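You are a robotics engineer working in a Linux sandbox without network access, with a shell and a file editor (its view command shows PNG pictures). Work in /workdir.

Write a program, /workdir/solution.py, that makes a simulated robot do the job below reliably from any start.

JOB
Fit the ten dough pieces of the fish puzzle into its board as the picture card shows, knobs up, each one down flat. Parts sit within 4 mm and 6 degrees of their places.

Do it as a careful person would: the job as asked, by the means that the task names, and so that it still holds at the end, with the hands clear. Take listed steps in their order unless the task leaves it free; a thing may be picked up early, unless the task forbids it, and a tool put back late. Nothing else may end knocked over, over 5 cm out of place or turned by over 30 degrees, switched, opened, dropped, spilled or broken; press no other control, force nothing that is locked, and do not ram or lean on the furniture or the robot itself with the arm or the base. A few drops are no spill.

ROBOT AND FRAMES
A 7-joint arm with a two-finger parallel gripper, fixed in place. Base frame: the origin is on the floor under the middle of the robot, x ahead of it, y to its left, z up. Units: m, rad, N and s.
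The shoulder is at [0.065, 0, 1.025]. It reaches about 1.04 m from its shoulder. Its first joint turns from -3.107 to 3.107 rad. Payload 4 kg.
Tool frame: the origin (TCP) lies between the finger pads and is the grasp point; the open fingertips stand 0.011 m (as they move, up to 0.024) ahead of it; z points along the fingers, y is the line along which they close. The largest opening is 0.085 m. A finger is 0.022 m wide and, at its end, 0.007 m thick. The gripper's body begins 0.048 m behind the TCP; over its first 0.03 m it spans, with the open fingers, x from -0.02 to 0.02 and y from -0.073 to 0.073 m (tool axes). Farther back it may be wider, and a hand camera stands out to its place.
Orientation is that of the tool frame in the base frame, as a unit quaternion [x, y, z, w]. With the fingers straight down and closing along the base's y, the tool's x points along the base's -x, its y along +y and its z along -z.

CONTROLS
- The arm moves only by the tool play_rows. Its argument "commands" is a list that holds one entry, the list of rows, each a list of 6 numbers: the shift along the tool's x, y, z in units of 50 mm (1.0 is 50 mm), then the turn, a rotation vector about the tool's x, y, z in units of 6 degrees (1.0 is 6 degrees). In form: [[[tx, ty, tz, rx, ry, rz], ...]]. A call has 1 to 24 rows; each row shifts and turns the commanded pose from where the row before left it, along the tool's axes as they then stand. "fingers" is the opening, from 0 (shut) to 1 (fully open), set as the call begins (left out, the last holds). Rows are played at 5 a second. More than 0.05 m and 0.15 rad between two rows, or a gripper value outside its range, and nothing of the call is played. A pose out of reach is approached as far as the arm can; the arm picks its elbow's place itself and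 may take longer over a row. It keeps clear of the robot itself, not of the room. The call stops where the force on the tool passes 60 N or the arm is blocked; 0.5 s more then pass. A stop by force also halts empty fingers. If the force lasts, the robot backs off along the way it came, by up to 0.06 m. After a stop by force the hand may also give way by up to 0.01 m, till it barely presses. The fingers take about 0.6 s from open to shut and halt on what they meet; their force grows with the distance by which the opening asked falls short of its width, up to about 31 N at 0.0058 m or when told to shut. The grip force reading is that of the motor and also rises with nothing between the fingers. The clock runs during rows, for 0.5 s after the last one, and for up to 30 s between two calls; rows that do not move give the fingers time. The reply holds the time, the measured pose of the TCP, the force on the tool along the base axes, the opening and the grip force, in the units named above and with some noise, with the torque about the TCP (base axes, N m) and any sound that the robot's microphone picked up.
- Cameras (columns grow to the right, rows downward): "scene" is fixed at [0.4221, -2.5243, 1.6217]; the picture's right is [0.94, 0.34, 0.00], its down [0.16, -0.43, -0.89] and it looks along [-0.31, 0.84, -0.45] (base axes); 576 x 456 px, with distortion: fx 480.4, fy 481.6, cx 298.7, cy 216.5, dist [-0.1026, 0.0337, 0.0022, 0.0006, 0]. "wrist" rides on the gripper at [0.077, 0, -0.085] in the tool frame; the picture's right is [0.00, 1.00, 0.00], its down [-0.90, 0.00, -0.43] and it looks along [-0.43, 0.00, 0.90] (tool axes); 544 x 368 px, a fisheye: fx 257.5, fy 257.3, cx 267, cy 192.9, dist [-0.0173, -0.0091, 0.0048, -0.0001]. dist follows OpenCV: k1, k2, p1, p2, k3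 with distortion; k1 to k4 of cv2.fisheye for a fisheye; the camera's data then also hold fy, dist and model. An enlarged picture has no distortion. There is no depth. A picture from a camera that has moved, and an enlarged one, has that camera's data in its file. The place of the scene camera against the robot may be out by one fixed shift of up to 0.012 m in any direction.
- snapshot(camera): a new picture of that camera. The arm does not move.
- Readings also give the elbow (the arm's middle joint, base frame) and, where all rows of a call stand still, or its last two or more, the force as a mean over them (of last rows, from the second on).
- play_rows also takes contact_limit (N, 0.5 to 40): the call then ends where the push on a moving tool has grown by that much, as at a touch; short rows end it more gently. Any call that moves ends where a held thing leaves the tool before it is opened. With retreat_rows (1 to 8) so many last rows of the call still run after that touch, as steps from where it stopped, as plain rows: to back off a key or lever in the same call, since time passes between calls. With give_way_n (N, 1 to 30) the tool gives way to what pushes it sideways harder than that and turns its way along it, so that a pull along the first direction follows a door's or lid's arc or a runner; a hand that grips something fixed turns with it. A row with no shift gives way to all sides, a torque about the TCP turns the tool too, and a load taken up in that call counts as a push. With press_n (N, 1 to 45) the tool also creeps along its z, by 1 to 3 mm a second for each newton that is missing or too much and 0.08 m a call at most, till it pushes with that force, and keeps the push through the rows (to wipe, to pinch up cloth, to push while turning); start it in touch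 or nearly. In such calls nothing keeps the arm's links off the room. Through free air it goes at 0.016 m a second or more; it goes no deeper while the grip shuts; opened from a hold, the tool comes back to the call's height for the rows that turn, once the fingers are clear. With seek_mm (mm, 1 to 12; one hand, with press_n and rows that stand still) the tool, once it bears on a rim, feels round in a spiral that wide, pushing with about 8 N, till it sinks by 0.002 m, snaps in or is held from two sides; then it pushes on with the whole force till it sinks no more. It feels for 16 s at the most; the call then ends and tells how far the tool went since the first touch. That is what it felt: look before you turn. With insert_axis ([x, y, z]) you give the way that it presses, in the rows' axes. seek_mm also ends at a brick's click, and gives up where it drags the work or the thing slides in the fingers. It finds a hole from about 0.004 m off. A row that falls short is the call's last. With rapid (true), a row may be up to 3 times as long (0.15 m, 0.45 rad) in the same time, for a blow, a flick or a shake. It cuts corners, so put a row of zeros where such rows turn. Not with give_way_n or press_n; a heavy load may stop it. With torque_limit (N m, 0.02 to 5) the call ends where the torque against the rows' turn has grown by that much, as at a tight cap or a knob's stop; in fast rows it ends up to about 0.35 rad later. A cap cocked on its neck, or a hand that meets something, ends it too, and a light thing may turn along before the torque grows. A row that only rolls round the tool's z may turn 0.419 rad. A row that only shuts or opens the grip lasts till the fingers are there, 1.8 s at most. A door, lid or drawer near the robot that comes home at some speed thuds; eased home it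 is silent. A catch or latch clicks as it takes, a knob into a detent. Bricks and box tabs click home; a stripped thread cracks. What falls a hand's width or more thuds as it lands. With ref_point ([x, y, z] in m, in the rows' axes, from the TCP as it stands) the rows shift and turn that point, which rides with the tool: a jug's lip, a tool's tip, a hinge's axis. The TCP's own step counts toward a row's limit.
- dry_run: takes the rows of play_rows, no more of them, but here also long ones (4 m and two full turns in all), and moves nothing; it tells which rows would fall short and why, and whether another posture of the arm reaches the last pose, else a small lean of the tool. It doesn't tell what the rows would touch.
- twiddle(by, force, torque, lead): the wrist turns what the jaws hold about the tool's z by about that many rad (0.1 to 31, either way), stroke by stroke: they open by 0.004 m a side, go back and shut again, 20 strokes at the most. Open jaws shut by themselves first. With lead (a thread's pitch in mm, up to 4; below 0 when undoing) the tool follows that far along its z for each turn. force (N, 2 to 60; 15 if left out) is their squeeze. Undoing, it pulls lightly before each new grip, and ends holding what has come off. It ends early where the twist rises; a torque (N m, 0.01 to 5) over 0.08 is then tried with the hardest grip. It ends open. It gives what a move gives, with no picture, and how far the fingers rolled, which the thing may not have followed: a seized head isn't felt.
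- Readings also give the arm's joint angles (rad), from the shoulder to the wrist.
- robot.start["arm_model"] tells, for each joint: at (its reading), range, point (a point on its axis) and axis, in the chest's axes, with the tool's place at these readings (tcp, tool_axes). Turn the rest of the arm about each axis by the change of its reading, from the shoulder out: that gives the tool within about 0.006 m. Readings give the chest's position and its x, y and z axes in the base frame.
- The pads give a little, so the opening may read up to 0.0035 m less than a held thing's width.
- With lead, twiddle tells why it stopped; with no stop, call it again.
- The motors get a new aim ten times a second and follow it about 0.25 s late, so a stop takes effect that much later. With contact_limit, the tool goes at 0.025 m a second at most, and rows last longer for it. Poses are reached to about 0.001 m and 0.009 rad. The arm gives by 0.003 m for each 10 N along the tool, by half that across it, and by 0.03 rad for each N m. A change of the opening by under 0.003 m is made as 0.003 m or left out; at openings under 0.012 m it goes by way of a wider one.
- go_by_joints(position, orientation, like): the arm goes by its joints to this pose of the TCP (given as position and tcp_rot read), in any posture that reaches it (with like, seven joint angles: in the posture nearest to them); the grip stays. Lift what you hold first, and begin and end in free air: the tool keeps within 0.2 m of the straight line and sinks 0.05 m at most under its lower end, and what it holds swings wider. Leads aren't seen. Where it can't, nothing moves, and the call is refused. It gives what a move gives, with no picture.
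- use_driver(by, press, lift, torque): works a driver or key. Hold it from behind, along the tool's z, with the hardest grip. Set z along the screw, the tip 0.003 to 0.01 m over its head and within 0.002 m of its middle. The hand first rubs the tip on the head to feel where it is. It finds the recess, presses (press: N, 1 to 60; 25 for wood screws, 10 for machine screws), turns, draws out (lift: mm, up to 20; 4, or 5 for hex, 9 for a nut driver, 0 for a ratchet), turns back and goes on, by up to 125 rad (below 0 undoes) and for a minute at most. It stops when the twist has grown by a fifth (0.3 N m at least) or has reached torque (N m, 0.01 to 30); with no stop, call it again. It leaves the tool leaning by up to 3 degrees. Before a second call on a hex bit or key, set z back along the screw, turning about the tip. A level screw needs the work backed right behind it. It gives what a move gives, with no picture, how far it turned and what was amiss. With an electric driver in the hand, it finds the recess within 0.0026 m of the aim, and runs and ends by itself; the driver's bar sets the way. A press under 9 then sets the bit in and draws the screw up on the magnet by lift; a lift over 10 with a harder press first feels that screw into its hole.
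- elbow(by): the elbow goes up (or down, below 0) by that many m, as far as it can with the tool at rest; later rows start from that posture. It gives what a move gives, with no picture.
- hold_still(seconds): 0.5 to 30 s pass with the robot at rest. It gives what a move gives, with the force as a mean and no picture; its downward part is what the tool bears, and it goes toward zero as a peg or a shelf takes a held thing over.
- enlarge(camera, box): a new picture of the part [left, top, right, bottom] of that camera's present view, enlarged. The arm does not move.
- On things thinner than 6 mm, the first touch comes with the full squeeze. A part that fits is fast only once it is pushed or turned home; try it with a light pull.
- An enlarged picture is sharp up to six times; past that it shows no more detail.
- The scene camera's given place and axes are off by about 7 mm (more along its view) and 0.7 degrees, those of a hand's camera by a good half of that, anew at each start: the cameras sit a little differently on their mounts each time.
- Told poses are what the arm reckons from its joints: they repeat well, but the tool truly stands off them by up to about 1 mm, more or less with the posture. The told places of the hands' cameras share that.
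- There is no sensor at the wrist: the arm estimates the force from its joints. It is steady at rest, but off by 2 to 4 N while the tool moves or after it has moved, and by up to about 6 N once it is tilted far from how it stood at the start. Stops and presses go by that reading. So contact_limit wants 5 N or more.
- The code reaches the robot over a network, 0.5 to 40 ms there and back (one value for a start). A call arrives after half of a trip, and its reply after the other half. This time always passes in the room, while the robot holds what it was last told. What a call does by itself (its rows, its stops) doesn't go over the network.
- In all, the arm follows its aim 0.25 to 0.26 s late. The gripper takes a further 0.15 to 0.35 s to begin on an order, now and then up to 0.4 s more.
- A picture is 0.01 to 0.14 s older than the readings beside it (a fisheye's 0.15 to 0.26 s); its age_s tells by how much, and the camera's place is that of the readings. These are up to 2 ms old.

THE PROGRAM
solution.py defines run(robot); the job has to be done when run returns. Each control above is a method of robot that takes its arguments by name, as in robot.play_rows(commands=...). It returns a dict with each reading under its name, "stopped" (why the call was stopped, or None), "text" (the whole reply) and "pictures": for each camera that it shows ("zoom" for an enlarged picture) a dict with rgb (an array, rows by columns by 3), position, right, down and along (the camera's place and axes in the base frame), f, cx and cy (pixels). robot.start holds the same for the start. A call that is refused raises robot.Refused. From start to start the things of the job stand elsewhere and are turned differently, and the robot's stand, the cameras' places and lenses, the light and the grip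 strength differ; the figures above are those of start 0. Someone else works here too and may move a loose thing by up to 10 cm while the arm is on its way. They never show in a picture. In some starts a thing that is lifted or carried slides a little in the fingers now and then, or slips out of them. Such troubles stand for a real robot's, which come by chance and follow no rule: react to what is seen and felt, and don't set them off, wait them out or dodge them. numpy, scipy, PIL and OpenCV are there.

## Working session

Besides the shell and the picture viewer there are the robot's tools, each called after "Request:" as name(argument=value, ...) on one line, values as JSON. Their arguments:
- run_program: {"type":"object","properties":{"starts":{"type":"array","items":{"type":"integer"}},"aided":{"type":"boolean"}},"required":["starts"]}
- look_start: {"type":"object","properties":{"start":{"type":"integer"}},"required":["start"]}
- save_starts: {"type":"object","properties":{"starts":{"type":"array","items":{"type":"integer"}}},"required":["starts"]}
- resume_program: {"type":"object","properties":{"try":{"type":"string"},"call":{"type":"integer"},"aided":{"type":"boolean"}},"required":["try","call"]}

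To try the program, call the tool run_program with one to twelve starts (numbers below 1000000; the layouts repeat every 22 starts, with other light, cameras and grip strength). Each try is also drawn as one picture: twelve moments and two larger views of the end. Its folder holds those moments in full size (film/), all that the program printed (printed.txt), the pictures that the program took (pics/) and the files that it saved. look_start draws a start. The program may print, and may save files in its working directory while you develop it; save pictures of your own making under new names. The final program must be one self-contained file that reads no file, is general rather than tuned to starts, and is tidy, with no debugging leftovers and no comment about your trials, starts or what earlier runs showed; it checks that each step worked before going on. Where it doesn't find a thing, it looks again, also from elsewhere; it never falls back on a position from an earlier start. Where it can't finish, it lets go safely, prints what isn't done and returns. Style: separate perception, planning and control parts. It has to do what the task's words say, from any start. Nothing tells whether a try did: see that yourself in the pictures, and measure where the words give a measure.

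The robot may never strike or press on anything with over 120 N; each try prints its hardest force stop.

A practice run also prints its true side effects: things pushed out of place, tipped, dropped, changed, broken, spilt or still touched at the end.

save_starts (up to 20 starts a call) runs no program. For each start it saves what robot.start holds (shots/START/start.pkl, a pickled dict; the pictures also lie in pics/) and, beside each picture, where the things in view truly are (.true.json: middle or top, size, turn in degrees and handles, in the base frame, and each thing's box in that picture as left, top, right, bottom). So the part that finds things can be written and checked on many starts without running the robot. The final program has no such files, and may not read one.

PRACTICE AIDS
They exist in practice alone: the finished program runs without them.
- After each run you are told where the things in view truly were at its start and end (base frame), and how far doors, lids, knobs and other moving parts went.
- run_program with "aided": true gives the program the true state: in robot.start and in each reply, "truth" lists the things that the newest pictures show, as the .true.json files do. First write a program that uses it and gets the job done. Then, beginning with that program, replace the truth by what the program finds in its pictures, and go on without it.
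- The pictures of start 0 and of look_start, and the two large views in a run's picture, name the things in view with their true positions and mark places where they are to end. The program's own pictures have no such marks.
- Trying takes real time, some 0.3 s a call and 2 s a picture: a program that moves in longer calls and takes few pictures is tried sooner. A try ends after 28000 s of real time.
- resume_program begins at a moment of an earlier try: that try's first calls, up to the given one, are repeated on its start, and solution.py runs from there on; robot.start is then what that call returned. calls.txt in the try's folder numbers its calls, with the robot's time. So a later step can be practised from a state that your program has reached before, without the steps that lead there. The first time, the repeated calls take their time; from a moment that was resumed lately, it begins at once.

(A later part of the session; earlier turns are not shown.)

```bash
        return True

    def find_board(self, view):
        """Searches a wide view for the board."""
        known, self.seated = self.seated, {}
        centre = np.r_[self.table.pose[:2, 3], self.height]
        match = match_board(view, centre, 0.5, np.arange(0, 360, 5) * DEG, self.solids(view))
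        self.seated, before, self.board = known, self.board, match.pose
        fit = self.fit_board(view, match.pose, 12, 2, (16, 10, 5, 3, 2))
        print("   find board", round(match.score, 2), round(fit.support, 2), fit.length)  #D
        found = match.score > 0.25 and fit.support > 0.55 and fit.length > 120
        self.board = fit.pose if found else before
        return found

    # ---- the pieces ----

    def fit_piece(self, views, piece, pose, shape, spread, reaches):
        """A piece near a pose.  It shifts and turns about its knob, along the hand's level axes."""
        axes, knob = hand_axes(views[0].tool), knob_of(pose)
        narrower = squash(axes[:, 1] @ pose[:3, :3], 1.0)

        def rigid(params):
            return (frame(knob + axes @ params[:3], turn(axes @ params[3:6])) @ frame(-knob)) @ pose

        solids = {view: self.solids(view, but=piece) + [knob_solid(pose)] for view in views}

        def obscured(view, points):
            return view.hidden(points, solids[view]) | view.sunken(points, self.board)

        fit = fit_outline(views, piece.rim, piece.colour,
                          lambda params: rigid(params) @ (shape + params[6] * narrower), spread, obscured, reaches)
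        return Sighting(rigid(fit.params), shape + fit.params[6] * narrower, fit)

    def leads(self, view, colour, centre, half, cell):
        """The middles of the patches of a colour on the table that no known piece explains."""
        chart = Chart([view], np.r_[centre[:2], self.height + PIECE_TOP], half, cell, self.card_solids())
        known = [prism(pose, grown(piece.outline, 4 * MM), -5 * MM, PIECE_TOP + 4 * MM)
                 for piece, pose in self.lying().items() if piece.colour == colour]
        middles = []
        for patch in chart.patches(colour, 2e-4, bridge=3):
            patch = patch[~view.hidden(patch, known)]
            if len(patch) * cell ** 2 > 2e-4:
                local = carry_points(np.linalg.inv(self.table.pose), patch.mean(0))
                if (abs(local[:2]) < self.table.half + 0.01).all():
                    middles.append(patch.mean(0))
        return middles

    def guesses(self, view, colour, point):
        """The likely pieces and level poses for a patch of colour whose top is at a point."""
        for piece in PIECES:
            if piece.colour == colour and piece not in self.seated:
                outline = carry_outline(self.shapes[piece], piece.outline)
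                matches = match_piece(view, outline, colour, point - PIECE_TOP * UP, self.card_solids())
                for match in matches[:4]:
                    if match.score > max(0.2, matches[0].score - 0.15):
                        yield piece, match.pose

    def accept(self, sightings, views):
        """Records the best of some sightings if it shows most of a piece's outline."""
        def quality(entry):
            piece, sighting = entry
            return sighting.fit.length / (len(views) * len(piece.rim.upper)), sighting.fit.support

        sightings = sorted(sightings, key=lambda entry: -sum(quality(entry)))
        print("   accept", [(e[0].name, round(yaw_of(e[1].pose) / DEG), *np.round(quality(e), 2).tolist()) for e in sightings[:3]])  #D
        if not sightings:
            return None
        covered, support = quality(sightings[0])
        if support < 0.75 or covered < (0.65 if len(views) == 1 else 0.3):
            return None
        piece, sighting = sightings[0]
        self.record(piece, sighting.pose)
        return piece

    def identify(self, view, colour, point):
        """Finds which piece lies flat on the table at a point, and how."""
        return self.accept([
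            (piece, self.fit_piece([view], piece, pose, self.shapes[piece], spread_of(4, 0, 0, 8), (5, 3, 1.5)))
            for piece, pose in self.guesses(view, colour, point)], [view])

    def triangulate(self, views, colour, point):
        """Finds which piece lies at a point, at any height and lean; the first view is from above."""
        sightings = []
        eye = views[0].eye
        for rise in np.array([0, 10, 20, 30]) * MM:
            top = point + (eye - point) * rise / (eye - point)[2]
            for piece, pose in self.guesses(views[0], colour, top):
                sightings.append((piece, self.fit_piece(
                    views, piece, pose, self.shapes[piece], spread_of(5, 8, 15, 10), (10, 7, 5, 3, 2, 1.5))))
        return self.accept(sightings, views)

    def record(self, piece, pose):
        """Notes a piece as seated if it is down flat in its place, and else as loose."""
        self.forget(piece)
        local = np.linalg.inv(self.board) @ pose
        distance, angle = piece.offset(local)
        down = abs(local[2, 3] - RECESS_FLOOR) < 1.8 * MM and lean_of(local) < 3.5 * DEG
        if down and distance < 3 * MM and angle < 4.5 * DEG:
            self.seated[piece] = flat(*local[:2, 3], RECESS_FLOOR, yaw_of(local))
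        elif self.on_table(pose):
            self.loose[piece] = flat(*pose[:2, 3], self.height, yaw_of(pose))
        else:
            self.loose[piece] = pose

    def track_loose(self, view, piece, shift):
        """Updates a loose piece that may be `shift` mm off; false if it isn't there."""
        sighting = self.fit_piece([view], piece, self.loose[piece], self.shapes[piece],
                                  spread_of(shift, 0, 0, 1.5 * shift), (2.5 * shift, shift + 1, 2, 1))
        print("   loose", show(sighting))  #D
        if sighting.fit.support < 0.7 or sighting.fit.length < 25:
            return False
        self.loose[piece] = sighting.pose
        return True

    def track_seated(self, view):
        """Updates the seated pieces that a view shows well."""
        for piece, pose in self.seated.items():
            sighting = self.fit_piece([view], piece, self.board @ pose, self.shapes[piece],
                                      spread_of(0.3, 0, 0, 0.4), (1.5, 1))
            if sighting.fit.support > 0.7 and sighting.fit.length > 25:
                print("   neighbour", piece.name, show(sighting))  #D
                self.seated[piece] = np.linalg.inv(self.board) @ sighting.pose

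    def take_hold(self, view, piece):
        """Measures a piece that has just been pinched and still rests where it lay."""
        pose = self.loose[piece]
        shape = self.shapes[piece] + squash(view.tool[:3, 1] @ pose[:3, :3], GRIP_SQUASH)
        sighting = self.fit_piece([view], piece, pose, shape, spread_of(1.5, 0.2, 0.3, 3, 0.05), (5, 3, 2, 1))
        print("   pinched", show(sighting))  #D
        if sighting.fit.support < 0.6 or sighting.fit.length < 20:
            return False
        self.forget(piece)
        self.hold = Hold(piece, np.linalg.inv(view.tool) @ sighting.pose, sighting.shape)
        return True

    def track_hold(self, view):
        """Updates the held piece.  Returns how far its rim has moved in the fingers, or None if unseen."""
        piece, pose = self.hold.piece, view.tool @ self.hold.pose
        sighting = self.fit_piece([view], piece, pose, self.hold.shape, spread_of(0.3, 0, 0, 0.6, 0.015), (2, 1))
        print("   held", show(sighting))  #D
        shift = np.linalg.norm(sighting.fit.params[:2])
        if sighting.fit.support < 0.8 or shift > 0.5 * MM:
            sliding = np.r_[np.array([3, 0.4, 3]) * MM, np.array([3, 10, 4]) * DEG, 0.02]
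            sighting = self.fit_piece([view], piece, pose, self.hold.shape, sliding, (10, 6, 3, 2, 1))
            print("   slid", show(sighting))  #D
        if sighting.fit.support < 0.6 or sighting.fit.length < 15:
            return None
        self.hold = Hold(piece, np.linalg.inv(view.tool) @ sighting.pose, sighting.shape)
        moved = carry_points(sighting.pose, piece.rim.upper) - carry_points(pose, piece.rim.upper)
        return np.linalg.norm(moved, axis=1).max()

    def confirm(self, view, piece, pose):
        """Measures a piece that should lie flat at a pose, from above; false if it doesn't."""
        self.forget(piece)
        sighting = self.fit_piece([view], piece, pose, self.shapes[piece], spread_of(2, 0, 0, 3, 0.02), (5, 3, 2, 1))
        print("   confirm", piece.name, show(sighting))  #D
        if sighting.fit.support < 0.8 or sighting.fit.length < 0.3 * len(piece.rim.upper):
            return False
        self.shapes[piece] = sighting.shape
        self.record(piece, sighting.pose)
        return True
E
cat > src/c_planning.py <<'E'


# ======================================================================
# Planning
# ======================================================================

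TRAVEL_RISE = 85 * MM    # of the grip point over the table, empty or with a piece
SPOT_HEIGHT = 35 * MM    # over a knob, for the last look at it
HOVER = 15.5 * MM        # of a piece over its seat, just clear of its neighbours


class Stance(namedtuple("Stance", "point yaw tilt")):
    """A hand pose, given by the point where a held knob's middle is.

    The camera sits on the side opposite to `yaw`.  A positive `tilt` about the
    closing axis points the fingers toward the camera's side and leaves the pads upright.
    """

    def pose(self):
        ahead = np.array([np.cos(self.yaw), np.sin(self.yaw), 0])
        axes = np.c_[-ahead, np.cross(UP, ahead), -UP] @ turn([0, self.tilt, 0])
        # The lowest corner of the fingertips stays a fixed way under the knob's middle.
        across = -4 * MM * np.clip(self.tilt / (20 * DEG), -1, 1)
        corner = (FINGER_HALF_WIDTH - abs(across)) * abs(np.sin(self.tilt))
        depth = (9.5 * MM - corner) / np.cos(self.tilt)
        return frame(self.point - axes @ [across, 0, FINGERTIP - depth], axes)

    def at(self, point):
        return self._replace(point=np.array(point, float))

    def raised(self, by):
        return self.at(self.point + by * UP)

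    def level(self, z):
        return self.at([*self.point[:2], z])

    def toward(self, other, share):
        return Stance(*(a + share * (b - a) for a, b in zip(self, other)))

    def bringing(self, local, target):
        """The stance turned the same way that has a point of the tool frame at a target."""
        return self.at(self.point + target - carry_points(self.pose(), local))

    def moving(self, held, goal):
        """The stance that takes a held piece from its present pose to a level one."""
        hand = self.pose()
        up = held[:3, 2] @ hand_axes(hand)
        tilt = self.tilt - np.arctan2(up[0], up[2])
        turned = Stance(self.point, self.yaw + wrap(yaw_of(goal) - yaw_of(held)), tilt)
        return turned.bringing((np.linalg.inv(hand) @ held)[:3, 3], goal[:3, 3])


def best_seat(piece, shape, scene):
    """The pose in the board's frame that leaves a held piece the most room on all sides."""
    own = hull(piece.outline, carry_outline(shape, piece.outline))
    samples = np.concatenate([rim_samples(outline, 2 * MM, 4 * MM)[0] for outline in
                              (piece.outline, carry_outline(shape, piece.outline))])
    samples = samples[depth_in(own, samples) < 1.5 * MM]
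    others = [carry_outline(scene.seated[other] @ scene.shapes[other] if other in scene.seated else other.place,
                            other.outline) for other in PIECES if other is not piece]

    def pose_at(x):
        return nudged(piece.place, np.array([x[0], x[1], 0, 0, 0, x[2] / piece.radius]) * MM)

    def crowding(x):
        points = carry_outline(pose_at(x), samples)
        room = np.min([depth_in(RECESS, points)] + [-depth_in(other, points) for other in others], 0)
        return np.r_[np.exp(-room / MM), 0.2 * x]

    def slopes(x):
        return np.array([crowding(x + 0.01 * axis) - crowding(x - 0.01 * axis) for axis in np.eye(3)]).T / 0.02

    return pose_at(least_squares(crowding, np.zeros(3), slopes, bounds=(-1.5, 1.5), xtol=0.01, max_nfev=10).x)


def bulge(piece, direction):
    """How far a piece stands out of its own outline when it is squashed along a direction."""
    squashed = carry_outline(np.eye(4) + squash(direction, GRIP_SQUASH), piece.outline)
    return max(-depth_in(piece.outline, rim_samples(squashed, 2 * MM, 0.1 * piece.radius)[0]).min(), 0)


# One carry: its cost, the stances at both ends, and the pose on the table it ends at (None: the seat).
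Carry = namedtuple("Carry", "cost start end stopover")


class Planner:
    """Chooses hand poses and ways that the arm reaches, clear of the room and the card."""

    TILTS = np.array([-10, 0, 8, 16, 24, 32, 40, 48, 55]) * DEG
    YAWS = np.arange(0, 360, 10) * DEG
    SEAT_TILT = 33 * DEG     # beyond it the fingers would meet the neighbours' knobs

    def __init__(self, start, scene, camera_in_tool):
        model = start["arm_model"]
        points = np.array(model["point"])
        self.shoulder = points[1] + start["chest position"]
        self.upper_arm = np.linalg.norm(points[3] - points[1])
        self.forearm = np.linalg.norm(points[5] - points[3])
        self.hand = np.linalg.norm(model["tcp"] - points[5])
        self.scene = scene
        self.eye = camera_in_tool[:3, 3]

    # ---- the arm's reach ----

    def azimuth(self, point):
        return np.arctan2(*(point - self.shoulder)[1::-1])

    def radius(self, point):
        return np.linalg.norm((point - self.shoulder)[:2])

    def around(self, azimuth, radius, z):
        return np.r_[self.shoulder[:2] + radius * np.array([np.cos(azimuth), np.sin(azimuth)]), z]

    def unwound(self, point, yaw):
        """The same direction, counted so that the last joint stays inside its range."""
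        middle = self.azimuth(point) - np.pi
        return middle + wrap(yaw - middle)

    def facing(self, point, turned=0.0, tilt=0.0):
        """A stance with the camera on the far side, or turned away from that by an angle."""
        return Stance(np.array(point, float), self.azimuth(point) - np.pi + turned, tilt)

    def stance_of(self, pose, like=None):
        """The stance nearest to a tool pose."""
        ahead = hand_axes(pose)[:, 0]
        yaw = np.arctan2(ahead[1], ahead[0])
        yaw = self.unwound(pose[:3, 3], yaw) if like is None else like.yaw + wrap(yaw - like.yaw)
        tilt = np.arctan2(-pose[:3, 2] @ ahead, -pose[2, 2])
        return Stance(np.zeros(3), yaw, tilt).bringing(np.zeros(3), pose[:3, 3])

    def raised_elbow(self, pose):
        """The wrist and the highest place of the elbow for a tool pose."""
        wrist = pose[:3, 3] - self.hand * pose[:3, 2]
        span = np.linalg.norm(wrist - self.shoulder)
        along = (wrist - self.shoulder) / span
        foot = (span ** 2 + self.upper_arm ** 2 - self.forearm ** 2) / (2 * span)
        rise = np.sqrt(max(self.upper_arm ** 2 - foot ** 2, 0))
        return wrist, self.shoulder + foot * along + rise * unit(UP - along[2] * along)

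    def card_room(self, points):
        """How far points are from the card and the space behind it."""
        if self.scene.card is None:
            return np.ones(len(points))
        x, y, z = carry_points(np.linalg.inv(self.scene.card), points).T
        before = z * np.sin(CARD_LEAN) - y * np.cos(CARD_LEAN)
        return np.max([abs(x) - CARD_HALF_WIDTH, z - CARD_HEIGHT, before], 0)

    def clearance(self, pose):
        """The least room between the hand and the card or what may stand beside and behind the table."""
        centres, table = carry_points(pose, HAND[:, :3]), self.scene.table
        room = self.card_room(centres)
        if table is not None:
            x, y, _ = carry_points(np.linalg.inv(table.pose), centres).T
            room = np.minimum(room, np.minimum(table.half[0] - abs(x), table.half[1] - y) + 15 * MM)
        return (room - HAND[:, 3]).min()

    def strain(self, stance):
        """How awkward a stance is; infinite where it is out of reach or too near to something."""
        pose = stance.pose()
        wrist, elbow = self.raised_elbow(pose)
        spare = self.upper_arm + self.forearm - np.linalg.norm(wrist - self.shoulder)
        if not 0.014 < spare < 0.44:
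            return np.inf
        forearm, fingers = unit(wrist - elbow), pose[:3, 2]
        bend = np.arccos(forearm @ fingers)
        hinge = unit(np.cross(fingers, forearm))
        roll = np.arctan2(-np.cross(hinge, pose[:3, 1]) @ fingers, hinge @ pose[:3, 1])
        plain_roll = np.pi + stance.yaw - self.azimuth(wrist)
        roll = abs(plain_roll + wrap(roll - plain_roll))
        room = self.clearance(pose)
        if roll > 2.75 or not 0.15 < bend < 1.9 or room < 0:
            return np.inf
        excess = np.array([(0.06 - spare) / 0.03, (roll - 2.0) / 0.5, (bend - 1.6) / 0.3,
                           (0.6 - bend) / 0.2, (0.04 - room) / 0.02])
        return (np.maximum(excess, 0) ** 2).sum()

    def route(self, start, end):
        """Waypoints from one stance to another along which the arm and a held piece have room."""
        ways = [[end], [start.at(end.point), end], [end.at(start.point), end]]
        table = self.scene.table
        centre = (start.point + end.point) / 2 if table is None else table.pose[:3, 3]
        for radius in (0.52, 0.44, 0.6):
            for azimuth in (self.azimuth(centre), self.azimuth((start.point + end.point) / 2)):
                hub = self.around(azimuth, radius, max(start.point[2], end.point[2]))
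                ways.append([start.at(hub), end.at(hub), end])
                ways.append([start.toward(end, 0.5).at(hub), end])
        allowed = max([cost for cost in map(self.strain, (start, end)) if np.isfinite(cost)], default=0)
        tightest = min(self.clearance(start.pose()), self.clearance(end.pose()), 0.02)
        needed = min(*self.card_room(np.array([start.point, end.point])), 0.07 if self.scene.hold else 0.04)

        def cost(way):
            legs = list(zip([start] + way, way))
            stances = [a.toward(b, share) for a, b in legs for share in np.linspace(0.1, 1, 10)]
            worst = min(max(map(self.strain, stances)) - allowed, 30)
            short = max(tightest - min(self.clearance(stance.pose()) for stance in stances),
                        needed - self.card_room(np.array([stance.point for stance in stances])).min())
            length = sum(np.linalg.norm(b.point - a.point) for a, b in legs)
            return max(worst, 0) + 2000 * max(short - 2 * MM, 0) + 3 * length + 0.2 * len(way)

        best = (np.inf, None)
        for way in ways:
            best = min(best, (cost(way), way), key=lambda entry: entry[0])
            if best[0] < 3 * np.linalg.norm(end.point - start.point) + 0.6:
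                break
        if best[0] > 8: print("   ROUTE cost", round(best[0], 1))  #D
        return best[1]

    # ---- looking ----

    def eased(self, stance):
        """The stance, or one nearer to the robot if it is awkward."""
        inward = -unit((stance.point - self.shoulder) * (1, 1, 0))
        return min((stance.at(stance.point + by * inward) for by in np.arange(0, 0.2, 0.01)),
                   key=lambda trial: self.strain(trial) + 30 * np.linalg.norm(trial.point - stance.point))

    def overviews(self, centre):
        """Stances from which the whole table is seen, the most useful ones first."""
        places = ((0, 0.52, 0.37, 0, 23), (-20, 0.5, 0.27, 0, 23), (0, 0.45, 0.32, 0, 0), (15, 0.5, 0.27, 0, 23),
                  (0, 0.42, 0.22, 90, 10), (0, 0.42, 0.22, -90, 10), (0, 0.65, 0.36, 0, 35))
        return [self.eased(self.facing(self.around(self.azimuth(centre) + aside * DEG, radius, TABLE_HEIGHT + rise),
                                       turned * DEG, tilt * DEG))
                for aside, radius, rise, turned, tilt in places]

    def calibration_stances(self):
        """Stances over the board that differ in turn, tilt and height."""
        ways = ((0, 24, 0.16), (-90, 0, 0.14), (-90, 24, 0.2), (0, 0, 0.12), (90, 0, 0.2), (90, 24, 0.14))
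        for turned, tilt, rise in ways:
            yield self.eased(self.facing(self.scene.board[:3, 3] + rise * UP, turned * DEG, tilt * DEG))

    def lookout(self, point, distance, like, slant=0.0):
        """A stance near to another whose camera sees a point past the fingers, at a slant from above."""
        sight = self.eye + distance * np.array([-np.sin(12 * DEG), 0, np.cos(12 * DEG)])
        wanted = 12 * DEG + slant
        trials = [Stance(point, self.unwound(point, like.yaw + by), tilt).bringing(sight, point)
                  for by in np.arange(0, 360, 20) * DEG for tilt in wanted + np.array([0, -10, 10, 20, 35]) * DEG]
        return min(trials, key=lambda trial: self.strain(trial) + ((trial.tilt - wanted) / (8 * DEG)) ** 2
                   + 0.5 * (trial.yaw - like.yaw) ** 2)

    # ---- carrying ----

    def grip_costs(self, pose, yaws):
        """The cost of working at a piece's pose for each yaw (rows) and tilt (columns)."""
        point = knob_of(pose)
        costs = np.array([[self.strain(Stance(point, self.unwound(point, yaw), tilt))
                           for tilt in self.TILTS] for yaw in yaws])
        sideways = pose[1, 2] * np.cos(yaws) - pose[0, 2] * np.sin(yaws)
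        return costs + ((self.TILTS - 18 * DEG) / (25 * DEG)) ** 2 + (sideways[:, None] / (5 * DEG)) ** 2

    def transfer(self, source, goal, costs, stopover=None):
        """The best carry from one pose to another, given the costs of the grips at the first."""
        start, end = knob_of(source), knob_of(goal)
        turned = self.YAWS + yaw_of(goal) - yaw_of(source)
        turning = self.unwound(end, turned) - self.unwound(start, self.YAWS)
        costs = costs + self.grip_costs(goal, turned) + 0.1 * turning[:, None] ** 2
        row, column = np.unravel_index(costs.argmin(), costs.shape)
        return Carry(costs[row, column], Stance(start, self.unwound(start, self.YAWS[row]), self.TILTS[column]),
                     Stance(end, self.unwound(end, turned[row]), self.TILTS[column]), stopover)

    def seating(self, piece, source, shunned=()):
        """The best carry of a piece into its seat.  Grips that are `shunned` (yaws on the piece) cost more."""
        yaws = self.YAWS - yaw_of(source)
        bulges = np.array([bulge(piece, np.array([-np.sin(yaw), np.cos(yaw)])) for yaw in yaws])
        extra = (bulges / (0.6 * MM)) ** 2 + sum(1.5 * (abs(np.sin(yaws - yaw)) < 0.3) for yaw in shunned)
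        costs = self.grip_costs(source, self.YAWS) + extra[:, None]
        costs[:, self.TILTS > self.SEAT_TILT] = np.inf
        return self.transfer(source, self.scene.board @ piece.place, costs)

    def free_spot(self, piece, near):
        """A bare place on the table, easy to reach and near a point, where a piece can be laid down."""
        scene = self.scene
        x, y = np.meshgrid(*(np.arange(-half, half, 0.02) + 0.1 for half in scene.table.half))
        local = np.c_[x.ravel(), y.ravel()]
        spots = at_height(carry_outline(scene.table.pose, local), scene.height)
        rooms = [(scene.table.half - abs(local)).min(1) - 0.02, self.card_room(spots) - 0.02,
                 [scene.board_gap(spot) for spot in spots]]
        rooms += [np.linalg.norm(spots - pose[:3, 3], axis=1) - other.radius
                  for other, pose in scene.loose.items() if other is not piece]
        short = np.maximum(piece.radius + 0.02 - np.min(rooms, 0), 0)
        awkward = np.array([self.radius(spot) - 0.5 for spot in spots])
        costs = (short / 0.005) ** 2 + (awkward / 0.06) ** 2 + 4 * np.linalg.norm(spots - near, axis=1)
        return spots[costs.argmin()]

    def laying_down(self, piece, source):
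        """The best carry of a piece to a free spot, from which it is then easy to seat."""
        spot = self.free_spot(piece, source[:3, 3])
        costs = self.grip_costs(source, self.YAWS)
        options = []
        for yaw in np.arange(0, 360, 60) * DEG:
            goal = flat(*spot, yaw_of(self.scene.board) + yaw)
            carry = self.transfer(source, goal, costs, goal)
            if np.isfinite(carry.cost):
                options.append(carry._replace(cost=carry.cost + min(self.seating(piece, goal).cost, 50)))
        return min(options, key=lambda carry: carry.cost, default=None)

    def carry(self, piece, shunned):
        """The next carry of a loose piece: straight into its seat if that is easy, else by way of the table."""
        source = self.scene.loose[piece]
        options = [self.seating(piece, source, shunned)] if self.scene.on_table(source) else []
        if not options or options[0].cost > 9:
            detour = self.laying_down(piece, source)
            options += [detour._replace(cost=detour.cost + 5)] if detour else []
        best = min(options, key=lambda carry: carry.cost, default=None)
        return best if best and np.isfinite(best.cost) else None
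E
cat > dev/base.py <<'E'
import sys,time,glob,pickle; sys.path.insert(0,'/workdir')
import numpy as np
K=np.array([1e3,1e3,1e3,57.3,57.3,57.3])
for f in ('src/a_model.py','src/b1_view.py','src/b2_chart.py','src/b3_scene.py','src/c_planning.py'): exec(open(f).read())
exec(open('dev/armlib.py').read()[open('dev/armlib.py').read().index('def truth_pose'):])
np.set_printoptions(precision=2,suppress=True,linewidth=190)
def show(s): return f"{np.round(s.fit.params*np.r_[K,100],2)} {s.fit.support:.2f} {s.fit.length}"
def load(run):
    L=pickle.load(open(run+'/log.pkl','rb')); W={}
    for l in L:
        class A: truth=l['truth']
        upd(A,W); l['W']=dict(W)
    return L
def overviews(s): return load(glob.glob('runs/02[12]_start%d'%s)[0])
def draw(v,rim,pose,solids=(),board=None,im=None,k=2):
    if im is None: im=cv2.resize(np.uint8(np.clip(v.rgb*1.2,0,255)),None,fx=k,fy=k)
    P=carry_points(pose,silhouette(rim,carry_points(np.linalg.inv(pose),v.eye))); h=v.hidden(P,solids)
    if board is not None: h|=v.sunken(P,board)
    for q,hh in zip(v.pixels(P),h):
        if abs(q).max()<5000: cv2.circle(im,tuple(np.int32((q*k+(k-1)/2)*16)),16,(255,0,255) if hh else (0,255,255),-1,cv2.LINE_AA,4)
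    return im
E
ls shots | head -30; cat > dev/t8.py <<'E'
exec(open('dev/base.py').read())
for s in range(int(sys.argv[1]),22,2):
    st=pickle.load(open('shots/%d/start.pkl'%s,'rb')) if glob.glob('shots/%d'%s) else pickle.load(open('shots/0/start.pkl','rb'))
    L=overviews(s); G0=table_balance(L[0]['pic']['rgb']); G=table_balance(L[1]['pic']['rgb']); vs=[View(l['pic'],G,np.eye(4),l['tool'],l['grip']) for l in L]
    sc=Scene(); pl=Planner(st,sc,frame((0.0767,0,-0.0847)))
    t0=find_table([View(L[0]['pic'],G0,np.eye(4),L[0]['tool'],L[0]['grip'])],np.r_[vs[0].eye[:2],.73],pl.shoulder)
    t1=find_table(vs[1:2],np.r_[vs[1].eye[:2],.73],pl.shoulder)
    sc.table=find_table(vs[1:],np.r_[vs[1].eye[:2],.73],pl.shoulder); sc.card=find_card(vs[1],sc.table); W=L[-1]['W']
    import io,contextlib
    with contextlib.redirect_stdout(io.StringIO()) as o: ok=sc.find_board(vs[1])
    sc.loose={PIECES[i]:W[i] for i in range(10) if i in W}; t=time.time(); out=[]
    for p in sc.loose:
        c=pl.carry(p,())
        out.append('None' if c is None else '%.0f%s/%d'%(c.cost,'' if c.stopover is None else 'S',round(c.start.tilt/DEG)))
    print(s,'az0 %.0f'%(pl.azimuth(t0.pose[:3,3])/DEG),t1.half,sc.table.half,ok,o.getvalue().strip()[11:],'|',*out,'%.0fs'%(time.time()-t),'cal',[round(pl.strain(x),1) for x in pl.calibration_stances()],'ov',max(round(pl.strain(x),1) for x in pl.overviews(sc.table.pose[:3,3])),flush=True)
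E
(python dev/t8.py 0 > /tmp/o0.txt 2>&1 &  python dev/t8.py 1 > /tmp/o1.txt 2>&1; wait); cat /tmp/o0.txt /tmp/o1.txt | sed 's/np.float64//g' | sort -n
```

```text
0
1
10
11
12
13
14
15
16
17
18
19
2
20
21
3
4
5
6
7
8
9
0 az0 64 [0.42 0.34] [0.42 0.34] True 0.84 0.97 550 | 2/32 1/8 1/16 0/24 1/16 2/8 1/8 1/8 0/16 1/16 1s cal [(0.2), (0.0), (0.0), (0.0), (0.0), (0.0)] ov 0.0
1 az0 51 [0.21 0.34] [0.42 0.34] True 0.85 0.97 564 | 0/8 1/16 1/16 9/32 1/8 1/0 1/16 1/8 2/8 0/16 1s cal [(0.2), (0.0), (0.0), (0.0), (0.0), (0.0)] ov 0.0
2 az0 42 [0.42 0.33] [0.42 0.34] True 0.84 0.97 566 | 9S/40 1/16 1/16 1/16 0/16 0/16 2/16 1/16 0/24 1/8 2s cal [(0.2), (0.0), (0.0), (0.0), (0.0), (0.0)] ov 0.0
3 az0 51 [0.43 0.35] [0.43 0.35] True 0.86 0.94 531 | 2/24 1/16 1/16 1/16 2/8 0/16 0/24 0/16 0/16 0/16 1s cal [(0.3), (0.0), (0.0), (0.0), (0.0), (0.0)] ov 0.0
4 az0 45 [0.41 0.33] [0.41 0.34] True 0.78 0.96 552 | 0/16 1/8 1/8 0/16 1/16 1/16 4/32 0/16 1/16 1/8 1s cal [(0.3), (0.0), (0.0), (0.0), (0.0), (0.0)] ov 0.0
5 az0 51 [0.41 0.33] [0.41 0.34] True 0.77 0.96 513 | 0/16 1/8 2/32 0/16 1/8 0/16 0/16 2/8 1/16 1/8 1s cal [(0.9), (0.0), (0.0), (0.0), (0.0), (0.0)] ov 0.0
6 az0 44 [0.19 0.33] [0.42 0.33] True 0.82 0.98 556 | 1/16 1/16 2/24 3/16 2/16 1/8 1/16 2/16 1/24 0/16 1s cal [(0.3), (0.0), (0.0), (0.0), (0.0), (0.0)] ov 0.0
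7 az0 49 [0.41 0.34] [0.41 0.34] True 0.78 0.96 545 | 4/16 0/16 1/8 0/16 0/16 0/16 6/32 1/16 1/16 0/16 1s cal [(0.5), (0.0), (0.0), (0.0), (0.0), (0.0)] ov 0.0
8 az0 45 [0.42 0.34] [0.42 0.34] True 0.82 0.98 553 | 0/24 1/16 2/16 7/24 2/8 0/16 1/16 1/16 1/16 0/16 1s cal [(0.4), (0.0), (0.0), (0.0), (0.0), (0.0)] ov 0.0
9 az0 51 [0.43 0.34] [0.42 0.34] True 0.83 0.96 511 | 0/16 0/16 0/16 1/16 2/8 3/32 1/8 2/0 1/8 1/8 1s cal [(0.7), (0.0), (0.0), (0.0), (0.0), (0.0)] ov 0.0
10 az0 42 [0.42 0.34] [0.42 0.34] True 0.88 0.97 563 | 4/32 1/16 1/16 1/24 1/16 1/8 1/16 2/8 0/16 0/16 1s cal [(0.0), (0.0), (0.1), (0.0), (0.0), (0.0)] ov 0.0
11 az0 35 [0.42 0.33] [0.42 0.33] True 0.89 0.97 566 | 0/16 0/16 0/16 1/16 0/16 2/24 2/32 0/16 1/24 0/16 1s cal [(0.0), (0.4), (0.2), (0.2), (0.3), (0.3)] ov 0.0
12 az0 37 [0.42 0.33] [0.42 0.33] True 0.84 0.97 563 | 1/32 1/16 1/8 2/24 0/16 1/16 1/24 1/16 6S/24 2/32 2s cal [(0.0), (0.4), (0.1), (0.2), (0.3), (0.2)] ov 0.0
13 az0 39 [0.42 0.33] [0.42 0.33] True 0.87 0.95 552 | 8S/32 1/24 0/16 1/32 2/16 1/16 6S/16 1/16 0/24 1/16 3s cal [(0.0), (0.3), (0.1), (0.2), (0.3), (0.2)] ov 0.0
14 az0 39 [0.21 0.34] [0.42 0.34] True 0.86 0.96 531 | 0/16 1/16 1/16 1/16 2/16 1/8 1/16 2/8 1/16 0/16 1s cal [(0.4), (0.0), (0.0), (0.0), (0.0), (0.0)] ov 0.0
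15 az0 45 [0.42 0.34] [0.42 0.34] True 0.87 0.96 558 | 0/16 1/16 1/16 1/16 0/8 1/8 2/16 1/8 4/32 2/16 1s cal [(0.0), (0.1), (0.2), (0.3), (0.4), (0.3)] ov 0.0
16 az0 42 [0.41 0.33] [0.41 0.33] True 0.71 0.95 482 | 1/16 3/16 1/8 2/16 1/8 1/8 0/24 2/16 0/16 1/0 1s cal [(1.4), (0.0), (0.0), (0.0), (0.0), (0.0)] ov 0.0
17 az0 50 [0.42 0.34] [0.42 0.34] True 0.84 0.98 568 | 0/24 0/16 1/24 6/24 1/16 1/16 1/16 1/16 0/16 0/16 1s cal [(0.3), (0.0), (0.0), (0.0), (0.0), (0.0)] ov 0.0
18 az0 39 [0.41 0.33] [0.41 0.33] True 0.77 0.97 547 | 0/16 1/16 3/24 1/16 1/0 0/16 1/24 0/16 1/16 1/8 1s cal [(0.4), (0.0), (0.0), (0.0), (0.0), (0.0)] ov 0.0
19 az0 44 [0.42 0.34] [0.42 0.34] True 0.89 0.97 567 | 0/16 1/16 1/16 5/24 1/16 0/16 1/16 1/16 1/16 1/16 1s cal [(0.1), (0.0), (0.0), (0.0), (0.0), (0.0)] ov 0.0
20 az0 40 [0.42 0.34] [0.42 0.34] True 0.88 0.97 566 | 2/32 0/16 0/16 3/0 1/8 1/16 1/16 2/8 1/16 1/8 1s cal [(0.1), (0.0), (0.0), (0.0), (0.0), (0.0)] ov 0.0
21 az0 53 [0.42 0.34] [0.42 0.34] True 0.8 0.97 533 | 1/16 2/8 1/8 1/8 2/8 1/16 1/16 3/8 2/32 1/16 1s cal [(0.6), (0.0), (0.0), (0.0), (0.0), (0.0)] ov 0.0
```

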